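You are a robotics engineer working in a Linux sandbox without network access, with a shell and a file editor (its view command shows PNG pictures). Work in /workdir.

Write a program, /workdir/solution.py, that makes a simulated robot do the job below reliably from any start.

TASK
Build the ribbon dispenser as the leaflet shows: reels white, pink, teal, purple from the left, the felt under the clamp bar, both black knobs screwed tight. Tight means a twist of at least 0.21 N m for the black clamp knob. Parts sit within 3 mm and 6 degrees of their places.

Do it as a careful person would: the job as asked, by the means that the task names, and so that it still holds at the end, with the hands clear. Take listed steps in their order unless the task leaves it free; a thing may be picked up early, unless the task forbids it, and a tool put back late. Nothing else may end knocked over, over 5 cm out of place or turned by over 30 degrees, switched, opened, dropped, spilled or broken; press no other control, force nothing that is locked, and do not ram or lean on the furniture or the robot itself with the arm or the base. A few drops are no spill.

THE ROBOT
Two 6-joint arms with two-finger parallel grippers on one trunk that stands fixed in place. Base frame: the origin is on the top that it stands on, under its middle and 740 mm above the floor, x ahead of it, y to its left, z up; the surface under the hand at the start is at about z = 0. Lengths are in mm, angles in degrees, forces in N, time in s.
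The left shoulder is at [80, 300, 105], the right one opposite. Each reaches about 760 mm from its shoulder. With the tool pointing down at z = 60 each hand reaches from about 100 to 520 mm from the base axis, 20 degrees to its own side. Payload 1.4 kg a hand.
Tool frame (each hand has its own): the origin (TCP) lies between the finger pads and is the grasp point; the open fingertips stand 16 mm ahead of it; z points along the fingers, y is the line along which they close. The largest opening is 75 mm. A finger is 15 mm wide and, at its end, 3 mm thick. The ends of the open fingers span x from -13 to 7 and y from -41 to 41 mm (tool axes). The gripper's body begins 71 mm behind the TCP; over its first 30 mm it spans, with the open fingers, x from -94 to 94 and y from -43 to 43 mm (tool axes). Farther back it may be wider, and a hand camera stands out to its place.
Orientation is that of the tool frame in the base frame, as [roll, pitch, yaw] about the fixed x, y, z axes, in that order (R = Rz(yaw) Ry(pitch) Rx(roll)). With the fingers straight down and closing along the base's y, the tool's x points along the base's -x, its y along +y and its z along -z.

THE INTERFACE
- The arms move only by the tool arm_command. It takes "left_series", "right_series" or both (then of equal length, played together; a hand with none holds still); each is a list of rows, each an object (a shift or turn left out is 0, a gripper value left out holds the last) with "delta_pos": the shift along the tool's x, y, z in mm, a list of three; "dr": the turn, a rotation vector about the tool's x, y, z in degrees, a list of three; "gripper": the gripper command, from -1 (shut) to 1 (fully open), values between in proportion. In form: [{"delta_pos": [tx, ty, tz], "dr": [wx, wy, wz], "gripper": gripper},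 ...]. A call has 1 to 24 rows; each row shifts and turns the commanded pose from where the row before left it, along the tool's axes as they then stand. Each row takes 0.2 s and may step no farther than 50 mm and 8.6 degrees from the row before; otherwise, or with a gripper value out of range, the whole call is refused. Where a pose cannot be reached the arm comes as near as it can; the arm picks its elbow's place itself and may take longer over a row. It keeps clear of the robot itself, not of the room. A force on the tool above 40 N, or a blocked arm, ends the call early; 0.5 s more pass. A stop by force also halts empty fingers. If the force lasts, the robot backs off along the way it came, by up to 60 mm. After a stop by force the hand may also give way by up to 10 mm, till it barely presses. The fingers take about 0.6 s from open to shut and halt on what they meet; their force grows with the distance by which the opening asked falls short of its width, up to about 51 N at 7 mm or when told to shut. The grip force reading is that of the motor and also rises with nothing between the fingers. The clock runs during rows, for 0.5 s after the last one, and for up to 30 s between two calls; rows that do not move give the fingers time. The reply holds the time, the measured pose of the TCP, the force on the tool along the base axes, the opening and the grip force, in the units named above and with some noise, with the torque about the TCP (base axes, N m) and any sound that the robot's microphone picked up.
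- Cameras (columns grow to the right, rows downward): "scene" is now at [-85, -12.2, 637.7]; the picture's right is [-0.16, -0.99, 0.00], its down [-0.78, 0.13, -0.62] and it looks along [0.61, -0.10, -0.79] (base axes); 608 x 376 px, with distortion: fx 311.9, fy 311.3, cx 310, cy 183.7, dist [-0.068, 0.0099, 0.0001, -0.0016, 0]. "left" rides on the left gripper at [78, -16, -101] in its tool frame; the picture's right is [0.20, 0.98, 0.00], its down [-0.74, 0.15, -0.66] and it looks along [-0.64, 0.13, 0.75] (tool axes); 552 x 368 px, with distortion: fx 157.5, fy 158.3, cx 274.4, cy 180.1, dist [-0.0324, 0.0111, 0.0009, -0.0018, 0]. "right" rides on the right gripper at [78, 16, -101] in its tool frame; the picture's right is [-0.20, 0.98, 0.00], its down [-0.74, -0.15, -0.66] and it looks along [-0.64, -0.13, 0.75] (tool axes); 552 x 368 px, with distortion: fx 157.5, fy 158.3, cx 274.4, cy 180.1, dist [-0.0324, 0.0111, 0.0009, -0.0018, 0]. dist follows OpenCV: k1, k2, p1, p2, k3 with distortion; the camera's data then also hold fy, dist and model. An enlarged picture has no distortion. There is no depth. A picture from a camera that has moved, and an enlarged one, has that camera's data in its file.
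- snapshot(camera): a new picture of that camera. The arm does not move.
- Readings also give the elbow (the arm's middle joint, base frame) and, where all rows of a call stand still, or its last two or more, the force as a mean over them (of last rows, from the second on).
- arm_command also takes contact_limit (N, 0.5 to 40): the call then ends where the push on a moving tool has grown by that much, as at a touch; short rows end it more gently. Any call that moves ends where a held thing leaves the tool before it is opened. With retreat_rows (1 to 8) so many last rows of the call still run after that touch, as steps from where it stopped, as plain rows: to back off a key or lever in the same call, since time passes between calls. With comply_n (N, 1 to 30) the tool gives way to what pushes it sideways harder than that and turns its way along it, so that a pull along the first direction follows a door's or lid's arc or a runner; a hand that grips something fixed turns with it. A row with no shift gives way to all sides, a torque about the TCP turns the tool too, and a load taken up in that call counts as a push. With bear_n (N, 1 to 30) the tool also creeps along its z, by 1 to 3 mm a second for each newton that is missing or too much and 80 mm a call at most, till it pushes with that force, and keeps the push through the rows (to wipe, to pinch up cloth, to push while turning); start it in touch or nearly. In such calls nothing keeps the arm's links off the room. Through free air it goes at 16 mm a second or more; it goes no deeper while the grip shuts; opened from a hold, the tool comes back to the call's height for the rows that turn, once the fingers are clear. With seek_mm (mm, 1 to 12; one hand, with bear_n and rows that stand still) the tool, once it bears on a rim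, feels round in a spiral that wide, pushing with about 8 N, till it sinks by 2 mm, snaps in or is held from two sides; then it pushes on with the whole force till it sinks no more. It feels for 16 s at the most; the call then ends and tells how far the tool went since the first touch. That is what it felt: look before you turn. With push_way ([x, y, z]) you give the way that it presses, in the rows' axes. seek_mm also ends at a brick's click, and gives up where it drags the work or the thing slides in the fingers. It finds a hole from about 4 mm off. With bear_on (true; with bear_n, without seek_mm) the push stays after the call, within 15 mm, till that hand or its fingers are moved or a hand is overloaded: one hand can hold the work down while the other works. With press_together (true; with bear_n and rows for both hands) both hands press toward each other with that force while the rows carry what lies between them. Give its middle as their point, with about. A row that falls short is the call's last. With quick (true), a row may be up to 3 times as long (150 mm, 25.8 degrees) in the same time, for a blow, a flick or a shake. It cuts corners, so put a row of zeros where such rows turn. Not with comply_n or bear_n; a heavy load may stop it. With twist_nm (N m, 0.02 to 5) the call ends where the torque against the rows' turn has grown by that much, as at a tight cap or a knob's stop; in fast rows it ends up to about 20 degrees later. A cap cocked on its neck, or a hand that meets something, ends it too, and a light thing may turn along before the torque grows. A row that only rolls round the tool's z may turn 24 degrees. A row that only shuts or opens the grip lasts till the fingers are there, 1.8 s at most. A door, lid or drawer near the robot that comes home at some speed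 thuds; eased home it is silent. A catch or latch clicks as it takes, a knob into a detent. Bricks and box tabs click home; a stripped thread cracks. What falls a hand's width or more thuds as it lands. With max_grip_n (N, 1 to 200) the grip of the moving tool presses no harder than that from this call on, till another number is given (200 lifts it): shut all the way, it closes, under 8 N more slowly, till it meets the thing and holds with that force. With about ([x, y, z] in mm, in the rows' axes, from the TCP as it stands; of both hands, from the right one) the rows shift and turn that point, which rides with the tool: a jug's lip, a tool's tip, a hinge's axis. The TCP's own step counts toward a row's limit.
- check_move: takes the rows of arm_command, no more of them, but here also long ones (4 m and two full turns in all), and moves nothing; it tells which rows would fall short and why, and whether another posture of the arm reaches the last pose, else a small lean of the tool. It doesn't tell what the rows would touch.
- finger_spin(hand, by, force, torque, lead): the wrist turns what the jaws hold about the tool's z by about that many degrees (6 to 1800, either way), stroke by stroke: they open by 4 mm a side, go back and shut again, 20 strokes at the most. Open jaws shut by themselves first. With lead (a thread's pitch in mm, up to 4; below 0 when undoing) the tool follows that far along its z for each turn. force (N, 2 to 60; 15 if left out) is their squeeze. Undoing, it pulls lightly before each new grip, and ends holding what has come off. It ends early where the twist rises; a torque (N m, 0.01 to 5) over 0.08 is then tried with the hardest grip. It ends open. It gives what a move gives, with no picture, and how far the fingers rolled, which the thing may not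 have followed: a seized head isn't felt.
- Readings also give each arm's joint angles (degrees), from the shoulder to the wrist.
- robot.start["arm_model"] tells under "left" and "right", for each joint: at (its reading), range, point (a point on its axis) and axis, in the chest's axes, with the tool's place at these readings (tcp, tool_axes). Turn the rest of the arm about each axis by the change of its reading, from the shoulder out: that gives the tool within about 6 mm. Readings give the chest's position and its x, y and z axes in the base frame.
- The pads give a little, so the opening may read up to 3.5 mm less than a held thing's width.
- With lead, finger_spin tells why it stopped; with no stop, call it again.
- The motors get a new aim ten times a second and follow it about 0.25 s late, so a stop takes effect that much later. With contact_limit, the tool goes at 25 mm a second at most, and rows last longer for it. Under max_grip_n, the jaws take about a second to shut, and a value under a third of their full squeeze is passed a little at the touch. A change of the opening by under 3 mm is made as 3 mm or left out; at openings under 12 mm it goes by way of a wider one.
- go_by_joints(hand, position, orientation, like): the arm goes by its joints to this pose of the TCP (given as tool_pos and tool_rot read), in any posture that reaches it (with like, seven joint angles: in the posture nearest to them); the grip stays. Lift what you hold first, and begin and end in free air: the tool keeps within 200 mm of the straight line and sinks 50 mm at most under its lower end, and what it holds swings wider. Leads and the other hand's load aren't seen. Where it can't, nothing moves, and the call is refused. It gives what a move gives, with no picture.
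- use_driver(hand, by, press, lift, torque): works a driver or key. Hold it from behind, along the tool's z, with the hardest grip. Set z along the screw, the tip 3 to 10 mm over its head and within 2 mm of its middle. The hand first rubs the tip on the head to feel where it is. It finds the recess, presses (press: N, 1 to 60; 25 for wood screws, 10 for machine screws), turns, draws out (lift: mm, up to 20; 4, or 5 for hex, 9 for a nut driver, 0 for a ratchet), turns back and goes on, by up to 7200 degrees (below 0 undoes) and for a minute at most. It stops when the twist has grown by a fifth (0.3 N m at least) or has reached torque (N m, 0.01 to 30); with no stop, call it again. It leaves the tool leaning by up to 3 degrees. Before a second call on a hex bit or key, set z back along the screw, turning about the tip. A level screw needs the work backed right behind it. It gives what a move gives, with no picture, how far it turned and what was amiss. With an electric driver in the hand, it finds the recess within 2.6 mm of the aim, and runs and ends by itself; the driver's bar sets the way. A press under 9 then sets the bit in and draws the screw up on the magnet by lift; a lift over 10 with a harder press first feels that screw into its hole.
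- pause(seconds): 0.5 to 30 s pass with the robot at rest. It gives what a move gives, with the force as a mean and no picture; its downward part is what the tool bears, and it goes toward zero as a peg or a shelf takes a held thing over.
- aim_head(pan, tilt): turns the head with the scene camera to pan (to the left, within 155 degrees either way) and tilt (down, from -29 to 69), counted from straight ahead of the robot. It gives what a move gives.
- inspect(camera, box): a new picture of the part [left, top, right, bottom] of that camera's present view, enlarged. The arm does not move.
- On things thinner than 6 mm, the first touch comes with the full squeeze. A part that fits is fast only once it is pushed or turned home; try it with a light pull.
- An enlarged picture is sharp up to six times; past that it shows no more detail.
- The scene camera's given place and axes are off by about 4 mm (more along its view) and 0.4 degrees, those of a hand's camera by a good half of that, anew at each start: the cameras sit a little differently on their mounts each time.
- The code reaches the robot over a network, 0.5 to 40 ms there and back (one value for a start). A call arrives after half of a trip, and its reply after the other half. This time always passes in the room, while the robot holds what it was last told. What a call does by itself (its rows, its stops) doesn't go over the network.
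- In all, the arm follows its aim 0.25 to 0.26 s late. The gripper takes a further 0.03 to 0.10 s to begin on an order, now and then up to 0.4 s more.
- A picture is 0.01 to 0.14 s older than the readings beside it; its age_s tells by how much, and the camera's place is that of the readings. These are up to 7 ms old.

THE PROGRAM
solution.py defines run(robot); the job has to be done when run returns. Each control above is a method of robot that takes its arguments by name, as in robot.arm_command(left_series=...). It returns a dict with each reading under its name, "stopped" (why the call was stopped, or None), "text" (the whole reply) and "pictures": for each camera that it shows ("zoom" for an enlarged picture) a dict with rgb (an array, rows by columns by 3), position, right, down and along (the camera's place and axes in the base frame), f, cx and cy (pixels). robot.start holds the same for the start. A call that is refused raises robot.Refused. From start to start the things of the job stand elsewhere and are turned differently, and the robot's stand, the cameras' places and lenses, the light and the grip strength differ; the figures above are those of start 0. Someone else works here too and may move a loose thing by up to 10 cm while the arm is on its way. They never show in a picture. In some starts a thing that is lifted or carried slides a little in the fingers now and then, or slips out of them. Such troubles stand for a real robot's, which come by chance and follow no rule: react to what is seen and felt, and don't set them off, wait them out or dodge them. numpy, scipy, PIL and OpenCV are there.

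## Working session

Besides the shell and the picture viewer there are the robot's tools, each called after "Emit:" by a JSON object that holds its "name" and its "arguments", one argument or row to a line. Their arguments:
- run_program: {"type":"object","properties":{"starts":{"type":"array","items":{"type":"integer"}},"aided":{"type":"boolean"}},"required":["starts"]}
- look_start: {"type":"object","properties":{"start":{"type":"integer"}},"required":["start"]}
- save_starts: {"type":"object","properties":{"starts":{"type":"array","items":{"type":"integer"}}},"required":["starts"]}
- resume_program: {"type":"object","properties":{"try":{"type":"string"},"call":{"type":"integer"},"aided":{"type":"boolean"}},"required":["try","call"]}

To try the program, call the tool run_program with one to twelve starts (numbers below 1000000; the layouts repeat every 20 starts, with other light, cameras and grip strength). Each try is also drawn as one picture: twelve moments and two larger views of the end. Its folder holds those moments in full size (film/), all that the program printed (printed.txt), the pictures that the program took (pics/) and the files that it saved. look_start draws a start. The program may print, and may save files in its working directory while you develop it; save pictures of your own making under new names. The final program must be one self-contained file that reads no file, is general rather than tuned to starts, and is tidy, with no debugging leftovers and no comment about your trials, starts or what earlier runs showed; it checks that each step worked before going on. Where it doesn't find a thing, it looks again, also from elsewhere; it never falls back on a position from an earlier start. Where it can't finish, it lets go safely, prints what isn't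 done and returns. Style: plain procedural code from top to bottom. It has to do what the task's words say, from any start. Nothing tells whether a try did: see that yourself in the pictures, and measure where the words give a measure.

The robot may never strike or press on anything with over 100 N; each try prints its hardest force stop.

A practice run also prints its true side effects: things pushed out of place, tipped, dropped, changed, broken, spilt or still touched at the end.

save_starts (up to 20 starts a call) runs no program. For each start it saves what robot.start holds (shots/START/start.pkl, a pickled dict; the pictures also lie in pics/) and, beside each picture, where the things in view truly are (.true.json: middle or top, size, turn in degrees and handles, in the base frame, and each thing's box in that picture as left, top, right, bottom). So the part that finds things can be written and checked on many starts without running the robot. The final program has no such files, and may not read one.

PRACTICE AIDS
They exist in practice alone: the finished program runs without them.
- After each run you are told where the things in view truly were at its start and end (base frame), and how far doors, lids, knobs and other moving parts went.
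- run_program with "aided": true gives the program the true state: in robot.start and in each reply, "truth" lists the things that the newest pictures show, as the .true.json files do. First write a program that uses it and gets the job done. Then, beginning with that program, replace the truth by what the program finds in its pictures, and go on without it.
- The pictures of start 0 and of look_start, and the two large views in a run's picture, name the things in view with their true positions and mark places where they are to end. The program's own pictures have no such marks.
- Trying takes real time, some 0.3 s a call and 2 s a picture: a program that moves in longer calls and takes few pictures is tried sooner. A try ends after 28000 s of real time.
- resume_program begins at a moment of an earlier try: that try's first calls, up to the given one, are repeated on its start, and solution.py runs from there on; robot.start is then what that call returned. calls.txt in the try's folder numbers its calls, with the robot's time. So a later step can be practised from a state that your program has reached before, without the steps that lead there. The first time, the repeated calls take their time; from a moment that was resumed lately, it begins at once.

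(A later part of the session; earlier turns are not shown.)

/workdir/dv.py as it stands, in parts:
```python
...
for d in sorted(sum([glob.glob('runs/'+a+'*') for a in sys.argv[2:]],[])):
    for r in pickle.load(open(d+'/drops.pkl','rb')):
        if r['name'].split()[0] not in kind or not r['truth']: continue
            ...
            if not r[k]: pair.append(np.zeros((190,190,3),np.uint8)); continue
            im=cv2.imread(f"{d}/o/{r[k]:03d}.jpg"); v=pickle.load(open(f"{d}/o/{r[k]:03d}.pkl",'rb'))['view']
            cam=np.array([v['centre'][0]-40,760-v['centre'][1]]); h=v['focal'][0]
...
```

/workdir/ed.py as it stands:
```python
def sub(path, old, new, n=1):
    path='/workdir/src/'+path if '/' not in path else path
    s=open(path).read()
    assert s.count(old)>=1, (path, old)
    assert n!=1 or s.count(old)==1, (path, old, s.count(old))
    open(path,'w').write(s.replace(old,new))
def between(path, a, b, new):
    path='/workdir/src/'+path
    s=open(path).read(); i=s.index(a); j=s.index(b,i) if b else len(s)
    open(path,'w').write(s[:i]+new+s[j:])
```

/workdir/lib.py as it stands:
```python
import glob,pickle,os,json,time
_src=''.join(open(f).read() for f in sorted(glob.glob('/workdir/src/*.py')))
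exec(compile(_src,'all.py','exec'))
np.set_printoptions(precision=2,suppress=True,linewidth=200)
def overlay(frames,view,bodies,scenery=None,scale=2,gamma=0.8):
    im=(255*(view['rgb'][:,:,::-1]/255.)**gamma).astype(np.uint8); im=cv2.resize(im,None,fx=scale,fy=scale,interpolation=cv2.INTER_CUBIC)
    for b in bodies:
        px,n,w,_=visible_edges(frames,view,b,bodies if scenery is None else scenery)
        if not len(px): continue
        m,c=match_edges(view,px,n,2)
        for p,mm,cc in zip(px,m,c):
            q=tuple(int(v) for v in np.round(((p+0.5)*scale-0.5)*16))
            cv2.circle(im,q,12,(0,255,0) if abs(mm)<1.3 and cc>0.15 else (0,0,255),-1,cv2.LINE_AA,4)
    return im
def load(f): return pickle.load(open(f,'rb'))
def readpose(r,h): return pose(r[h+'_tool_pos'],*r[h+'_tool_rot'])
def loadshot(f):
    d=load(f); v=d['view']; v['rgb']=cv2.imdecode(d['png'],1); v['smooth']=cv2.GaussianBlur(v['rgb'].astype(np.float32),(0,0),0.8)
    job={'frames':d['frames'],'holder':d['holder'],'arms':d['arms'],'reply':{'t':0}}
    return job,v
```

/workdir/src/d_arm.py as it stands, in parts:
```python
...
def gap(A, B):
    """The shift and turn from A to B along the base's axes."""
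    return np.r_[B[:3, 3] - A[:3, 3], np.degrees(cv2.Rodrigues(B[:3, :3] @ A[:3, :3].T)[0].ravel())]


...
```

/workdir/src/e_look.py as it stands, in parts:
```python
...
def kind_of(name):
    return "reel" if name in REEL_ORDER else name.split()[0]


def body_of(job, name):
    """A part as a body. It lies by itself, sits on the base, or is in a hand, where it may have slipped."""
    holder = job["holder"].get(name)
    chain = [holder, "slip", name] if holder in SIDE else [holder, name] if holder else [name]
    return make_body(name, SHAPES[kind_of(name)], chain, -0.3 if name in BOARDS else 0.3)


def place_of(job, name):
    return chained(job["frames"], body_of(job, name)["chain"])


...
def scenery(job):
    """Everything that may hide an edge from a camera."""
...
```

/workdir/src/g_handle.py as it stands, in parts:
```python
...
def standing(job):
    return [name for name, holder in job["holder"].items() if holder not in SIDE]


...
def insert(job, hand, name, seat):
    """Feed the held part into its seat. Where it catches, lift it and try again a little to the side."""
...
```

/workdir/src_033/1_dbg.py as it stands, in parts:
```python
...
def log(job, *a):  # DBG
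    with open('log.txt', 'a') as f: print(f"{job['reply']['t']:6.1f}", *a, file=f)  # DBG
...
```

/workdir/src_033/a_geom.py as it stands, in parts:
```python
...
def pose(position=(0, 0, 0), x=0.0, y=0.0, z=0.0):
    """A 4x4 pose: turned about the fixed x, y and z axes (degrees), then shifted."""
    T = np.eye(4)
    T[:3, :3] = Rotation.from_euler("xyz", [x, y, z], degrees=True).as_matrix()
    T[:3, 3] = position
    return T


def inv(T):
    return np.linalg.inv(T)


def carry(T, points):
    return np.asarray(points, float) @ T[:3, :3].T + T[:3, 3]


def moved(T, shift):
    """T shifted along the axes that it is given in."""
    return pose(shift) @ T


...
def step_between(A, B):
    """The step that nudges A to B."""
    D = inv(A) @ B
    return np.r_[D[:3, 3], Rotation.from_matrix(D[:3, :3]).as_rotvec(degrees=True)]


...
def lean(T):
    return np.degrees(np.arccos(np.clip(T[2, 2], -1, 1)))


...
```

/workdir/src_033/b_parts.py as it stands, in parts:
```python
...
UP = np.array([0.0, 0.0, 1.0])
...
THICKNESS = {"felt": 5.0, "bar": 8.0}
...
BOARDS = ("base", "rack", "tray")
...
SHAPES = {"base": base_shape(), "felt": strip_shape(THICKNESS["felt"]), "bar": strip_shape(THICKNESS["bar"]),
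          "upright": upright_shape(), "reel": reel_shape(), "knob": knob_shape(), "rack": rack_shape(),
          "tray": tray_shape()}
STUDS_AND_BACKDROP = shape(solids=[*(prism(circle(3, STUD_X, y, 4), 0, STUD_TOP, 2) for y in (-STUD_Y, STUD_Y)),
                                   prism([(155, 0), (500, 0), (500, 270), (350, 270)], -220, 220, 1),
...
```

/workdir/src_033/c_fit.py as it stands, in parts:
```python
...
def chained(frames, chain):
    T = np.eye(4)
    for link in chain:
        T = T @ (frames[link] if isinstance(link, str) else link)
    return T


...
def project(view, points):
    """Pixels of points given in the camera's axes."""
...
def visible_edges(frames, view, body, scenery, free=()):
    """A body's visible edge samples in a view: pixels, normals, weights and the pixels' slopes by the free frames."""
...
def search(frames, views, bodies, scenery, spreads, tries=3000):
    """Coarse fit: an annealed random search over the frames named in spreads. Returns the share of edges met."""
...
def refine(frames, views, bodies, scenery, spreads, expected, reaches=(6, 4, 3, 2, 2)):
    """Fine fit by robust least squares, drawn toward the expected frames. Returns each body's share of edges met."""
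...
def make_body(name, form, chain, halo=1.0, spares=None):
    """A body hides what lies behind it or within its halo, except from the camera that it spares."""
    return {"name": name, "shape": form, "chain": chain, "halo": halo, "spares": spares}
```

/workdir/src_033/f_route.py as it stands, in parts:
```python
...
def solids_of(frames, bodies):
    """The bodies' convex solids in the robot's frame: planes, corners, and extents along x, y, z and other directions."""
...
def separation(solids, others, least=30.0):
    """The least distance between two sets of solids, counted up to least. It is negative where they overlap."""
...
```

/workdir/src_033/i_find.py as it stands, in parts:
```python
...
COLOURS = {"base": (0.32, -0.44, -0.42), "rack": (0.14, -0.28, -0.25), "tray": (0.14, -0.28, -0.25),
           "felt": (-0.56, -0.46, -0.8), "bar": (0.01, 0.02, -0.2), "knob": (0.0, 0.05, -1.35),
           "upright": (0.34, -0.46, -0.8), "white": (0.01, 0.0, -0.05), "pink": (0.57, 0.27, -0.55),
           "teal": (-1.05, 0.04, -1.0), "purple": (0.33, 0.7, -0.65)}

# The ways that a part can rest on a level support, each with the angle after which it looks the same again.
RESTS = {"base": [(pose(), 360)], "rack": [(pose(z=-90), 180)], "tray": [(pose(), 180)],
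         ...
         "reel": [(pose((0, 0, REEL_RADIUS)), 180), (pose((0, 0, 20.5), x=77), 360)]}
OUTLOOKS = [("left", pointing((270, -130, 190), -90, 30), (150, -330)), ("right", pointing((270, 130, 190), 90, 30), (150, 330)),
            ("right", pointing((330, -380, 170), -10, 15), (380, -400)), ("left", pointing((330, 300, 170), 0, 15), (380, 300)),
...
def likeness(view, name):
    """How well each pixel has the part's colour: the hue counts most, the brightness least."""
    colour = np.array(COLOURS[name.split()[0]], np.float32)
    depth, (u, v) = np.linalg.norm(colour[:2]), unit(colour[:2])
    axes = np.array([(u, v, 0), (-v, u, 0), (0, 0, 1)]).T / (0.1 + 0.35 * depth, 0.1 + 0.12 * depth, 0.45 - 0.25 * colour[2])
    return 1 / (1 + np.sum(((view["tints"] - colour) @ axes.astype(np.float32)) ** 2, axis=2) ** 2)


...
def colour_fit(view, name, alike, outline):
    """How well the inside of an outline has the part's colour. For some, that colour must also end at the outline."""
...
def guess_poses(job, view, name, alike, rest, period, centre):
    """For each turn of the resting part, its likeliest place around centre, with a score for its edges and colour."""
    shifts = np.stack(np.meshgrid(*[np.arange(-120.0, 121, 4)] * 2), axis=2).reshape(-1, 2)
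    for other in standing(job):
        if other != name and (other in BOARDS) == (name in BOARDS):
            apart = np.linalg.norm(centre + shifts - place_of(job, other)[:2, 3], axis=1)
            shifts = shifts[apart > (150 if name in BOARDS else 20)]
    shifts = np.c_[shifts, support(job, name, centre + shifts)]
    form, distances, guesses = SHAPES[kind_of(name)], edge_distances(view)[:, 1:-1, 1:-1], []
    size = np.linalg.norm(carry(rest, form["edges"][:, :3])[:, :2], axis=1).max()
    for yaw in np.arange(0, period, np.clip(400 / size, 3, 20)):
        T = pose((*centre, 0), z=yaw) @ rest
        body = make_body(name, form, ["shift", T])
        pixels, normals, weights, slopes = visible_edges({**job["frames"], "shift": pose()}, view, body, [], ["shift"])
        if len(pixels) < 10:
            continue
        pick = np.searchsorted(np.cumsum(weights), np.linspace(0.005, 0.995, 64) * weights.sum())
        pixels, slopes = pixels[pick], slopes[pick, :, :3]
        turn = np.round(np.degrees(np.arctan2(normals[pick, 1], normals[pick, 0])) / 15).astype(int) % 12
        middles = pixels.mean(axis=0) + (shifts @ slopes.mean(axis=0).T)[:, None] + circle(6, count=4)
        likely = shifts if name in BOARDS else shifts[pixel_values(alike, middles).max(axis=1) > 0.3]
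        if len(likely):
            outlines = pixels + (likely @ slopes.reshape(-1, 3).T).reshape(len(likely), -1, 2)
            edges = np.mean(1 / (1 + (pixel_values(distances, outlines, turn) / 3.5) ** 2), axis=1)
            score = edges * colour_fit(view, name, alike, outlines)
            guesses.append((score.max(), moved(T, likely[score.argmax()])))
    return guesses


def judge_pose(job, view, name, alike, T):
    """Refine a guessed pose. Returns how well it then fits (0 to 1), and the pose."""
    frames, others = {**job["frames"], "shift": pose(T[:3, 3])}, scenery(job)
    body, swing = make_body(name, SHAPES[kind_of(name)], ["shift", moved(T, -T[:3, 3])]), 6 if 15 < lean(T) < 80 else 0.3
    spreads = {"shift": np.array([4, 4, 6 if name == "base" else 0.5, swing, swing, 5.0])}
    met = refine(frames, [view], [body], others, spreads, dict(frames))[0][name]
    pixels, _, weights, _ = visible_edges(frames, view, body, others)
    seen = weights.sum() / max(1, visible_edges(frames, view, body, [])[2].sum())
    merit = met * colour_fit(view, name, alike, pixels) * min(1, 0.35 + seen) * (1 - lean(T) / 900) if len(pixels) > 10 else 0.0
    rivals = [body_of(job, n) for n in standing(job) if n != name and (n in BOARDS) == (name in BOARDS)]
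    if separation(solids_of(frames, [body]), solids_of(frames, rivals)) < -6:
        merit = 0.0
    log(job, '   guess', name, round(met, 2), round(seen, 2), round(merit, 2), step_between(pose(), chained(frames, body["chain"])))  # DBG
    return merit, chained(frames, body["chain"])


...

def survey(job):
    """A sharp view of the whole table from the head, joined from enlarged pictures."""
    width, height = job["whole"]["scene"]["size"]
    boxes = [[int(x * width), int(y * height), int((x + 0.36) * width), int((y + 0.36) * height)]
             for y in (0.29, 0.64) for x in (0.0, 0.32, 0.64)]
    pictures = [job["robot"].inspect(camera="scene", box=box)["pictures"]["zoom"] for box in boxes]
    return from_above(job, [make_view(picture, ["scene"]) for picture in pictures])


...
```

View /tmp/m.png

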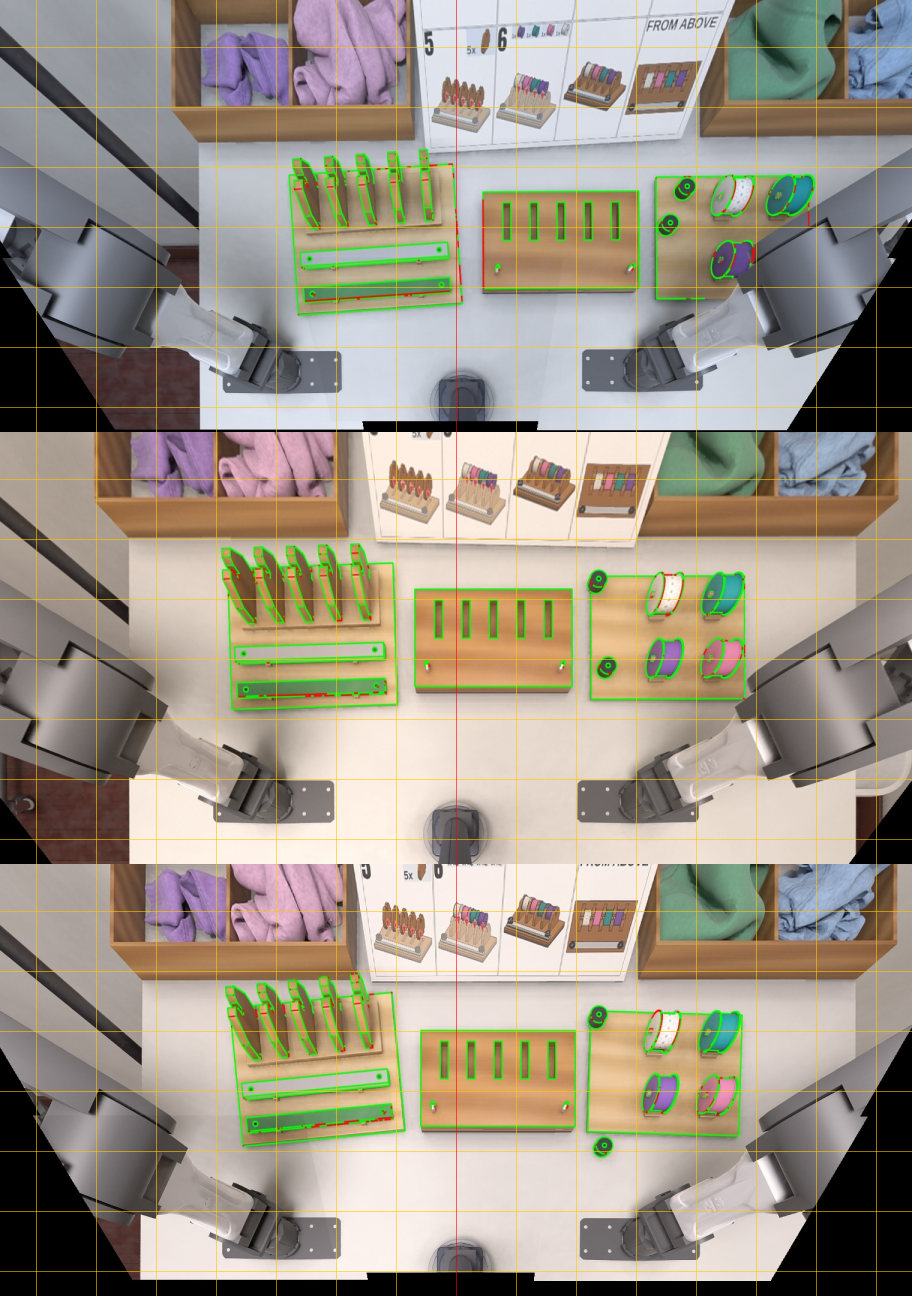

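```bash
cd /workdir && python3 - <<'E'
from ed import *
between('i_find.py','# The ways that a part can rest','OUTLOOKS =','''# The ways that a part can rest on a level support, each with the angle after which it looks the same again; and the
# ways that it can lie after a fall, leaning on something.
RESTS = {"base": [(pose(), 360)], "rack": [(pose(z=-90), 180)], "tray": [(pose(), 180)],
         "felt": [(pose(), 180)], "bar": [(pose(), 180)],
         "knob": [(pose(), 1), (pose((0, 0, 3), y=28), 360), (resting("knob", y=90), 180)],
         "upright": [(pose((0, 0, -8)), 180), (resting("upright", x=90), 360)],
         "reel": [(resting("reel"), 180), (resting("reel", x=77), 360)]}
TUMBLES = {**{strip: [resting(strip, x, y) for x in (0, 5, 10, 16) for y in (0, 90)] for strip in THICKNESS},
           "knob": [resting("knob", x) for x in (15, 30, 45, 60, 75)],
           "upright": [resting("upright", x, y) for x in range(0, 90, 18)
                       for y in np.linspace(0, 360, round(20 * np.cos(np.radians(x))), endpoint=False)],
           "reel": [moved(resting("reel", x), (0, 0, z)) for x in range(0, 91, 15) for z in (0, 45)]}
''')
sub('b_parts.py','STUDS_AND_BACKDROP =','''MIDDLES = {kind: np.mean([points.mean(axis=0) for _, points in form["solids"]], axis=0) for kind, form in SHAPES.items()}
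STUDS_AND_BACKDROP =''')
open('src/b_parts.py','a').write('''def resting(kind, x=0.0, y=0.0):
    """A part turned about its y and tipped about x, with its middle over the origin and its lowest point at z = 0."""
    T = pose(x=x) @ pose(y=y) @ pose(-MIDDLES[kind])
    return moved(T, (0, 0, -min(carry(T, points)[:, 2].min() for _, points in SHAPES[kind]["solids"])))


''')
sub('i_find.py','''            score = edges * colour_fit(view, name, alike, outlines)
            guesses.append((score.max(), moved(T, likely[score.argmax()])))''','''            best = np.argsort(-edges)[:len(edges) if name in BOARDS else 60]
            score = edges[best] * colour_fit(view, name, alike, outlines[best])
            guesses.append((score.max(), moved(T, likely[best[score.argmax()]])))''')
between('i_find.py','def judge_pose','def survey','''def judge_pose(job, view, name, alike, T, loose):
    """Refine a guessed pose, on its support or loose in space. Returns how well it then fits (0 to 1), and the pose."""
    middle, others = carry(T, MIDDLES[kind_of(name)]), scenery(job)
    shift, swing = pose(middle), 6 if 15 < lean(T) < 80 else 0.3
    spread = 4, 4, 6 if name == "base" else 0.5, swing, swing, 5.0
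    if loose:
        sight = chained(job["frames"], view["chain"])[:3, 3] - middle
        shift[:3, :3], spread = Rotation.align_vectors([sight], [UP])[0].as_matrix(), (4, 4, 12, 7, 7, 7.0)
    frames, spreads = {**job["frames"], "shift": shift}, {"shift": np.array(spread)}
    body = make_body(name, SHAPES[kind_of(name)], ["shift", inv(shift) @ T])
    for _ in range(2 * loose):
        search(frames, [view], [body], others, spreads, 1000)
    met = refine(frames, [view], [body], others, spreads, {"shift": shift})[0][name]
    pixels, _, weights, _ = visible_edges(frames, view, body, others)
    seen = weights.sum() / max(1, visible_edges(frames, view, body, [])[2].sum())
    merit = met * colour_fit(view, name, alike, pixels) * min(1, 0.35 + seen) * (1 - lean(T) / 900) if len(pixels) > 10 else 0.0
    rivals = [body_of(job, n) for n in standing(job) if n != name and (n in BOARDS) == (name in BOARDS)]
    if separation(solids_of(frames, [body]), solids_of(frames, rivals)) < -6:
        merit = 0.0
    log(job, '   guess', name, loose, round(met, 2), round(seen, 2), round(merit, 2), step_between(pose(), chained(frames, body["chain"])))  # DBG
    return merit - 0.04 * loose, chained(frames, body["chain"]), loose


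def locate(job, view, name, cells, loose):
    """The best fit of the part around these places in a view from above: resting on its support, or lying anyhow."""
    alike, results, kind = likeness(view, name), [(0.0, None, False)], kind_of(name)
    for rests in [RESTS[kind] + [(T, 360) for T in TUMBLES[kind]]] if loose else [[rest] for rest in RESTS[kind]]:
        guesses, chosen = [g for cell in cells for rest in rests for g in guess_poses(job, view, name, alike, *rest, cell)], []
        for _, T in sorted(guesses, key=lambda guess: -guess[0])[:300]:
            if len(chosen) < (16 if loose else 4) and all(np.linalg.norm(gap(T, A) * (1, 1, 1, 0.5, 0.5, 0.5)) > 9 for A in chosen):
                chosen.append(T)
        results += [judge_pose(job, view, name, alike, T, loose) for T in chosen]
    return max(results, key=lambda result: result[0])


''')
E
cat > td.py <<'E'
from lib import *
import sys,lib
lib.log=lambda *a:None
kinds=sys.argv[1].split(','); out=sys.argv[2]; ims=[]
def crop(im,v,c,k):
    cam=np.array([v['centre'][0]-40,760-v['centre'][1]]); h=v['focal'][0]
    p=cam+(np.array(c[:2])-cam)*h/(h-c[2]); s=1 if k=='head' else h/(h-c[2])*0.9
    M=np.array([[0,-s,p[0]+40+95*s],[s,0,760-p[1]-95*s]])
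    return cv2.warpAffine(im,M,(190,190),flags=cv2.WARP_INVERSE_MAP|cv2.INTER_LINEAR)
for d in sorted(sum([glob.glob('runs/'+a+'*') for a in sys.argv[3:]],[])):
    for r in load(d+'/drops.pkl'):
        name=r['name']
        if name.split()[0] not in kinds or not r['truth']: continue
        c=np.array(r['truth']['centre']); pair=[]; txt=f"{d[14:]}:{r['head']} {name:10}"
        for k in ('head','hand'):
            if not r[k]: pair.append(np.zeros((190,190,3),np.uint8)); continue
            job,view=loadshot(f"{d}/o/{r[k]:03d}.pkl"); job['done']={}
            for tier in (False,True):
                t=time.time(); res=locate(job,view,name,[c[:2]+(30,-20)],tier)
                e=np.linalg.norm(carry(res[1],MIDDLES[kind_of(name)])-c) if res[1] is not None else 999
                txt+=f" | {res[0]:.2f} e{e:4.0f} {time.time()-t:2.0f}s"
                if not tier or res[0]>best[0]: best=res
            im=view['rgb'][:,:,::-1].copy()
            if best[1] is not None:
                im=overlay({**job['frames'],'x':best[1]},view,[make_body(name,SHAPES[kind_of(name)],['x'])],scenery(job),1)
            pair.append(crop(im,view,c,k))
        print(txt,flush=True)
        im=np.hstack(pair); cv2.putText(im,txt[:16],(3,14),0,0.5,(0,255,255),1); ims.append(im)
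while len(ims)%4: ims.append(0*ims[0])
cv2.imwrite(out,np.vstack([np.hstack(ims[i:i+4]) for i in range(0,len(ims),4)]))
E
export OMP_NUM_THREADS=1 OPENBLAS_NUM_THREADS=1; python3 -c "
from lib import *
print(MIDDLES)"; (timeout 570 python3 td.py upright /tmp/u.png 034 > /tmp/u.txt 2>&1 &) ; timeout 570 python3 td.py white,pink,teal,purple,knob,felt,bar /tmp/m.png 034; cat /tmp/u.txt
```

```text
{'base': array([ 0.,  0., 12.]), 'felt': array([0. , 0. , 2.5]), 'bar': array([0., 0., 4.]), 'upright': array([ 0.  ,  0.  , 43.56]), 'reel': array([-0.,  0., -0.]), 'knob': array([-0. ,  0. ,  6.5]), 'rack': array([27.5,  0. ,  6. ]), 'tray': array([0., 0., 4.])}
0:64 white      | 0.75 e   4  1s | 0.71 e   4  2s | 0.74 e   4  1s | 0.67 e   5  2s
0:72 felt       | 0.77 e   4  1s | 0.73 e   4  3s | 0.80 e   4  1s | 0.82 e   4  3s
0:80 knob 2     | 0.97 e   4  1s | 0.93 e   4  1s | 0.65 e 142  1s | 0.61 e 150  1s
0:96 teal       | 0.47 e  26  1s | 0.48 e  21  2s | 0.13 e  90  1s | 0.38 e  52  2s
1:37 pink       | 0.59 e   2  1s | 0.57 e  41  2s | 0.59 e   2  1s | 0.56 e   4  2s
1:45 bar        | 0.90 e   3  1s | 0.87 e   3  3s | 0.88 e   4  1s | 0.86 e   4  3s
1:53 knob 1     | 0.95 e   2  1s | 0.90 e   3  1s | 0.91 e   3  1s | 0.86 e   4  1s
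1:69 purple     | 0.87 e   2  1s | 0.84 e   2  2s | 0.82 e   3  1s | 0.80 e   3  2s
2:67 teal       | 0.78 e   4  1s | 0.76 e   4  2s | 0.80 e   3  1s | 0.81 e   7  2s
2:75 felt       | 0.70 e  24  1s | 0.78 e  12  3s | 0.54 e  24  1s | 0.62 e   5  3s
2:83 knob 1     | 0.98 e   3  1s | 0.93 e   4  1s | 0.97 e   3  1s | 0.93 e   5  1s
2:99 white      | 0.51 e 119  1s | 0.54 e 198  2s | 0.42 e 176  1s | 0.55 e 200  2s
3:67 purple     | 0.69 e   9  1s | 0.67 e  11  2s | 0.92 e   9  1s | 0.84 e  11  2s
3:75 bar        | 0.91 e   8  1s | 0.88 e   8  5s | 0.78 e   8  1s | 0.75 e   8  5s
3:83 knob 1     | 0.99 e   9  1s | 0.94 e   9  1s | 0.95 e   9  1s | 0.90 e   9  1s
4:55 white      | 0.57 e   9  1s | 0.65 e  11  3s | 0.15 e  27  1s | 0.20 e  14  2s
4:63 felt       | 0.93 e   8  1s | 0.90 e   8  4s | 0.90 e   9  1s | 0.86 e   9  3s
4:71 knob 1     | 0.96 e  10  1s | 0.92 e  10  1s | 0.51 e 173  1s | 0.47 e 170  1s
4:87 teal       | 0.78 e  11  1s | 0.75 e  11  2s | 0.84 e  10  1s | 0.80 e  11  2s
5:50 pink       | 0.36 e  30  1s | 0.62 e  16  2s | 0.00 e 999  1s | 0.60 e   1  2s
5:58 bar        | 0.83 e   5  1s | 0.89 e   3  4s | 0.75 e   5  1s | 0.82 e   1  4s
5:66 knob 2     | 0.69 e   2  1s | 0.85 e   2  1s | 0.62 e   2  1s | 0.66 e   2  1s
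5:82 purple     | 0.83 e   7  1s | 0.80 e   6  2s | 0.75 e   7  1s | 0.77 e   3  2s
6:34 teal       | 0.75 e   9  1s | 0.73 e  11  2s | 0.50 e   9  1s | 0.49 e  10  2s
6:42 felt       | 0.65 e   5  1s | 0.74 e  38  3s | 0.68 e   8  1s | 0.76 e   5  3s
6:50 knob 1     | 0.67 e  20  1s | 0.77 e  12  1s | 0.46 e  13  1s | 0.52 e  11  1s
6:66 white      | 0.75 e   8  1s | 0.71 e   7  3s | 0.69 e   8  1s | 0.72 e  14  3s
8:62 white      | 0.62 e  53  1s | 0.76 e  13  3s | 0.31 e 173  1s | 0.57 e   2  3s
8:70 felt       | 0.77 e   3  1s | 0.75 e   7  3s | 0.62 e   7  1s | 0.72 e   2  3s
8:78 knob 1     | 0.97 e   2  1s | 0.87 e   3  1s | 0.91 e   3  1s | 0.91 e   5  1s
8:91 teal       | 0.87 e   2  1s | 0.76 e   3  2s | 0.75 e   2  1s | 0.67 e   7  2s
0:56 upright 3  | 0.80 e   7  1s | 0.75 e   4 12s | 0.69 e   7  1s | 0.65 e   2 12s
0:88 upright 5  | 0.76 e  22  1s | 0.71 e  18 10s | 0.36 e  78  1s | 0.58 e  61 11s
1:29 upright 1  | 0.88 e   7  1s | 0.87 e   6 10s | 0.64 e   9  1s | 0.65 e   4 12s
1:61 upright 2  | 0.74 e   7  1s | 0.72 e   9 14s | 0.73 e   7  1s | 0.78 e   8 14s
2:59 upright 1  | 0.72 e   5  1s | 0.70 e  23 14s | 0.76 e   5  1s | 0.75 e   8 12s
2:91 upright 4  | 0.68 e  90  1s | 0.63 e  88 13s | 0.73 e  91  1s | 0.73 e  91 12s
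```

```bash
sleep 200; tail -n +7 /tmp/u.txt
```

```text
3:59 upright 1  | 0.69 e   8  1s | 0.85 e   7 13s | 0.38 e  12  1s | 0.00 e 999 14s
3:91 upright 4  | 0.44 e  36  1s | 0.82 e  11 12s | 0.45 e  38  1s | 0.79 e  12 13s
4:47 upright 3  | 0.71 e  13  1s | 0.68 e  14  9s | 0.78 e  14  1s | 0.63 e  13 10s
4:79 upright 4  | 0.79 e   9  1s | 0.71 e   9 11s | 0.72 e  17  1s | 0.68 e 100 10s
5:42 upright 3  | 0.77 e   4  1s | 0.75 e   7 11s | 0.68 e   3  1s | 0.63 e   4 10s
5:74 upright 4  | 0.63 e   6  1s | 0.85 e   7 12s | 0.64 e   5  1s | 0.70 e   4 12s
6:26 upright 2  | 0.82 e   8  1s | 0.79 e   9 11s | 0.74 e   8  1s | 0.75 e   8 10s
6:58 upright 3  | 0.84 e  62  1s | 0.79 e  64 11s | 0.59 e  10  1s | 0.66 e   8 10s
8:54 upright 2  | 0.75 e   4  1s | 0.71 e   6 10s | 0.80 e   4  1s | 0.77 e   5 11s
```

View /tmp/u.png

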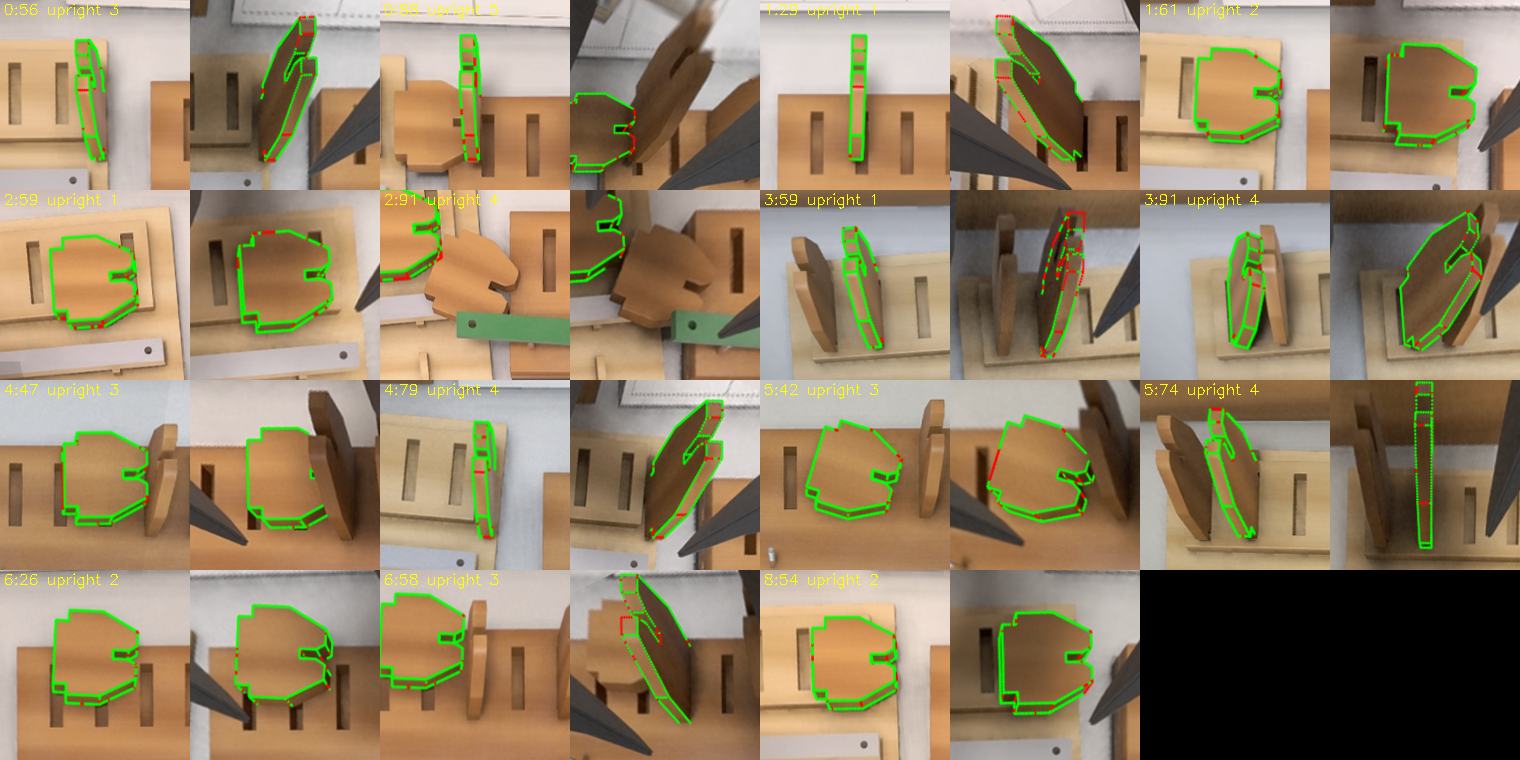

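View /tmp/m.png

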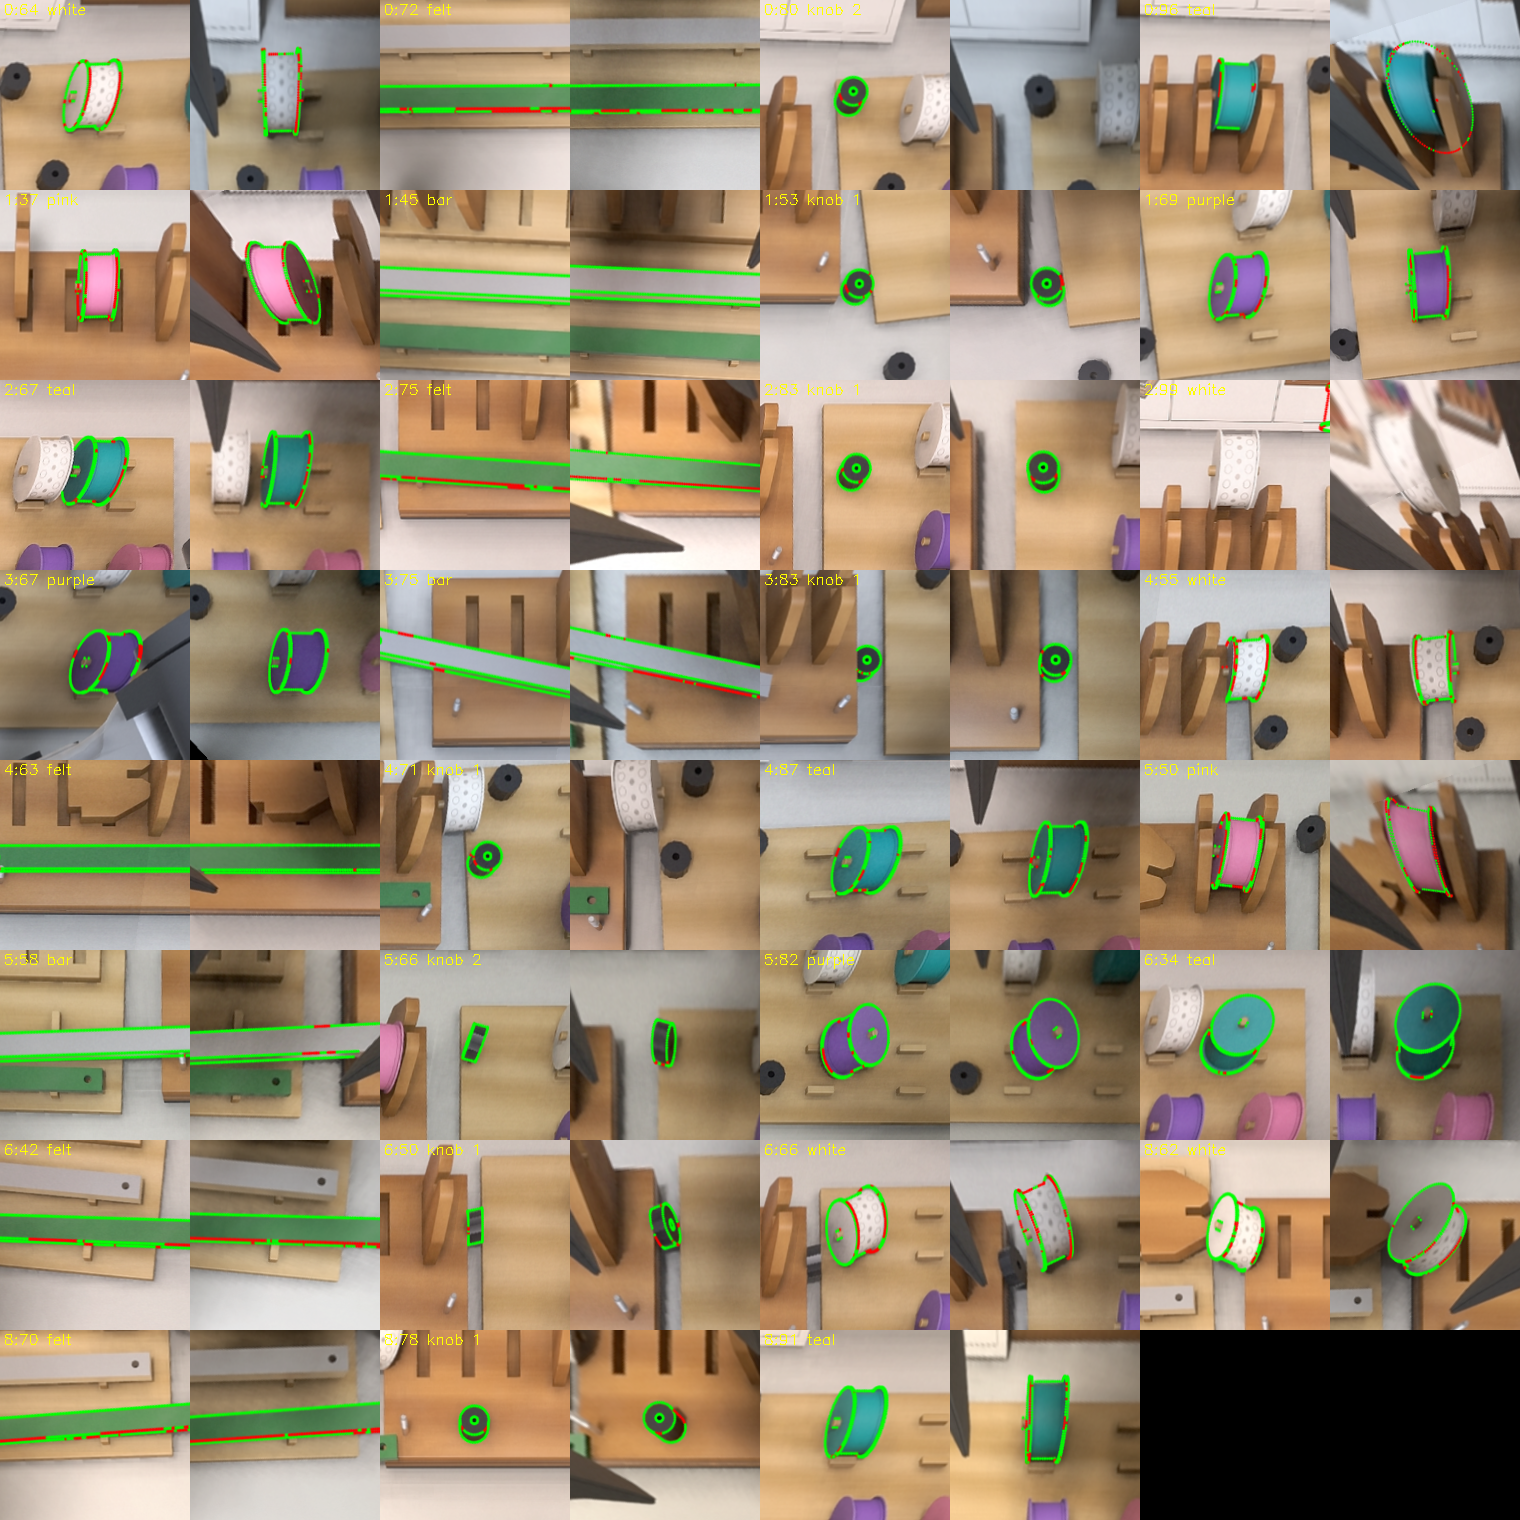

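```bash
cd /workdir && export OMP_NUM_THREADS=1 OPENBLAS_NUM_THREADS=1; cat > /tmp/t.py <<'E'
import sys; sys.path.insert(0,'/workdir')
from lib import *
import lib
lib.log=lambda j,*a:print(*a)
ims=[]
for d,h in (('034_start0',80),('034_start4',71),('034_start4',55),('034_start3',59)):
    r=[r for r in load(f'runs/{d}/drops.pkl') if r['head']==h][0]; name=r['name']
    job,view=loadshot(f"runs/{d}/o/{r['hand']:03d}.pkl"); job['done']={}; c=np.array(r['truth']['centre'])
    cam=chained(job['frames'],view['chain']); p=project(view,carry(inv(cam),[c]))[0].astype(int)
    print(d,name,c,'tint',view['tints'][p[1]-4:p[1]+4,p[0]-4:p[0]+4].mean((0,1)),COLOURS[name.split()[0]],{n:place_of(job,n)[:3,3].round() for n in job['holder'] if kind_of(n)==kind_of(name)})
    locate(job,view,name,[c[:2]+(30,-20)],False) if h!=59 else locate(job,view,name,[c[:2]+(30,-20)],True)
    a=(likeness(view,name)*255).astype(np.uint8)
    ims.append(np.vstack([np.rot90(x)[100:620,max(0,p[1]-200):max(0,p[1]-200)+400] for x in (view['rgb'][:,:,::-1],np.dstack([a]*3))]))
cv2.imwrite('/tmp/m.png',cv2.resize(np.hstack(ims),None,fx=0.8,fy=0.8))
E
python3 /tmp/t.py | cut -c1-250 | awk '/^034/{n=0} n++<5'
```

```text
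034_start0 knob 2 [ 406. -226.   15.] tint [-0.14  0.18 -1.11] (0.0, 0.05, -1.35) {'knob 1': array([ 313., -258.,    8.])}
   guess knob 2 False 0.49 1.0 0.39 [ 393.95 -223.41    8.21   -0.      0.     -0.  ]
   guess knob 2 False 0.44 1.0 0.43 [ 557.47 -282.49    3.16    3.72   30.14  -19.34]
   guess knob 2 False 0.44 1.0 0.43 [ 557.39 -282.62    3.15    0.6    29.73   -0.06]
   guess knob 2 False 0.31 1.0 0.22 [ 383.48 -227.24   11.21   -9.55   27.37   39.12]
034_start4 knob 1 [ 273. -280.   15.] tint [-0.13  0.21 -1.06] (0.0, 0.05, -1.35) {'knob 2': array([ 344., -309.,    8.])}
   guess knob 1 False 0.32 0.65 0.26 [ 422.13 -376.     -0.02   -0.     -0.     -0.  ]
   guess knob 1 False 0.54 0.76 0.51 [ 416.4  -371.62    3.34    1.2    34.64   -0.15]
   guess knob 1 False 0.54 0.77 0.46 [ 417.27 -372.01    3.07   -4.17   29.62   19.42]
   guess knob 1 False 0.52 0.85 0.46 [ 417.28 -365.83    3.1     4.44   30.4   -19.42]
034_start4 white [ 313. -249.   31.] tint [-0.13  0.17  0.19] (0.01, 0.0, -0.05) {'teal': array([ 322., -468.,   34.]), 'purple': array([ 218., -382.,   34.])}
   guess white False 0.35 1.0 0.15 [ 308.25 -275.46   34.28    0.      0.01  173.66]
   guess white False 0.34 0.96 0.12 [ 316.39 -269.23   26.01   -0.     -0.     37.  ]
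   guess white False 0.36 0.99 0.13 [ 283.44 -281.31   34.26    0.01    0.     14.83]
   guess white False 0.42 0.88 0.13 [ 304.85 -264.9    25.98   -0.     -0.01  159.87]
034_start3 upright 1 [328. 191.  51.] tint [ 0.31 -0.35 -1.54] (0.34, -0.46, -0.8) {'upright 2': array([ 295., -168.,   12.]), 'upright 3': array([ 295., -211.,   12.]), 'upright 4': array([324., 228.,   8.]), 'upright 5': array([ 295., -254.,   12.]
   guess upright 1 True 0.65 0.96 0.0 [ 349.48  232.12   53.03  121.56    2.95 -129.44]
   guess upright 1 True 0.61 1.0 0.0 [344.66 226.09  69.13 146.1   -8.19 -92.33]
   guess upright 1 True 0.63 1.0 0.0 [ 339.61  232.5    67.68  143.35    3.55 -106.42]
   guess upright 1 True 0.55 0.91 0.0 [342.36 233.1   47.65   4.47 -87.98   0.01]
```

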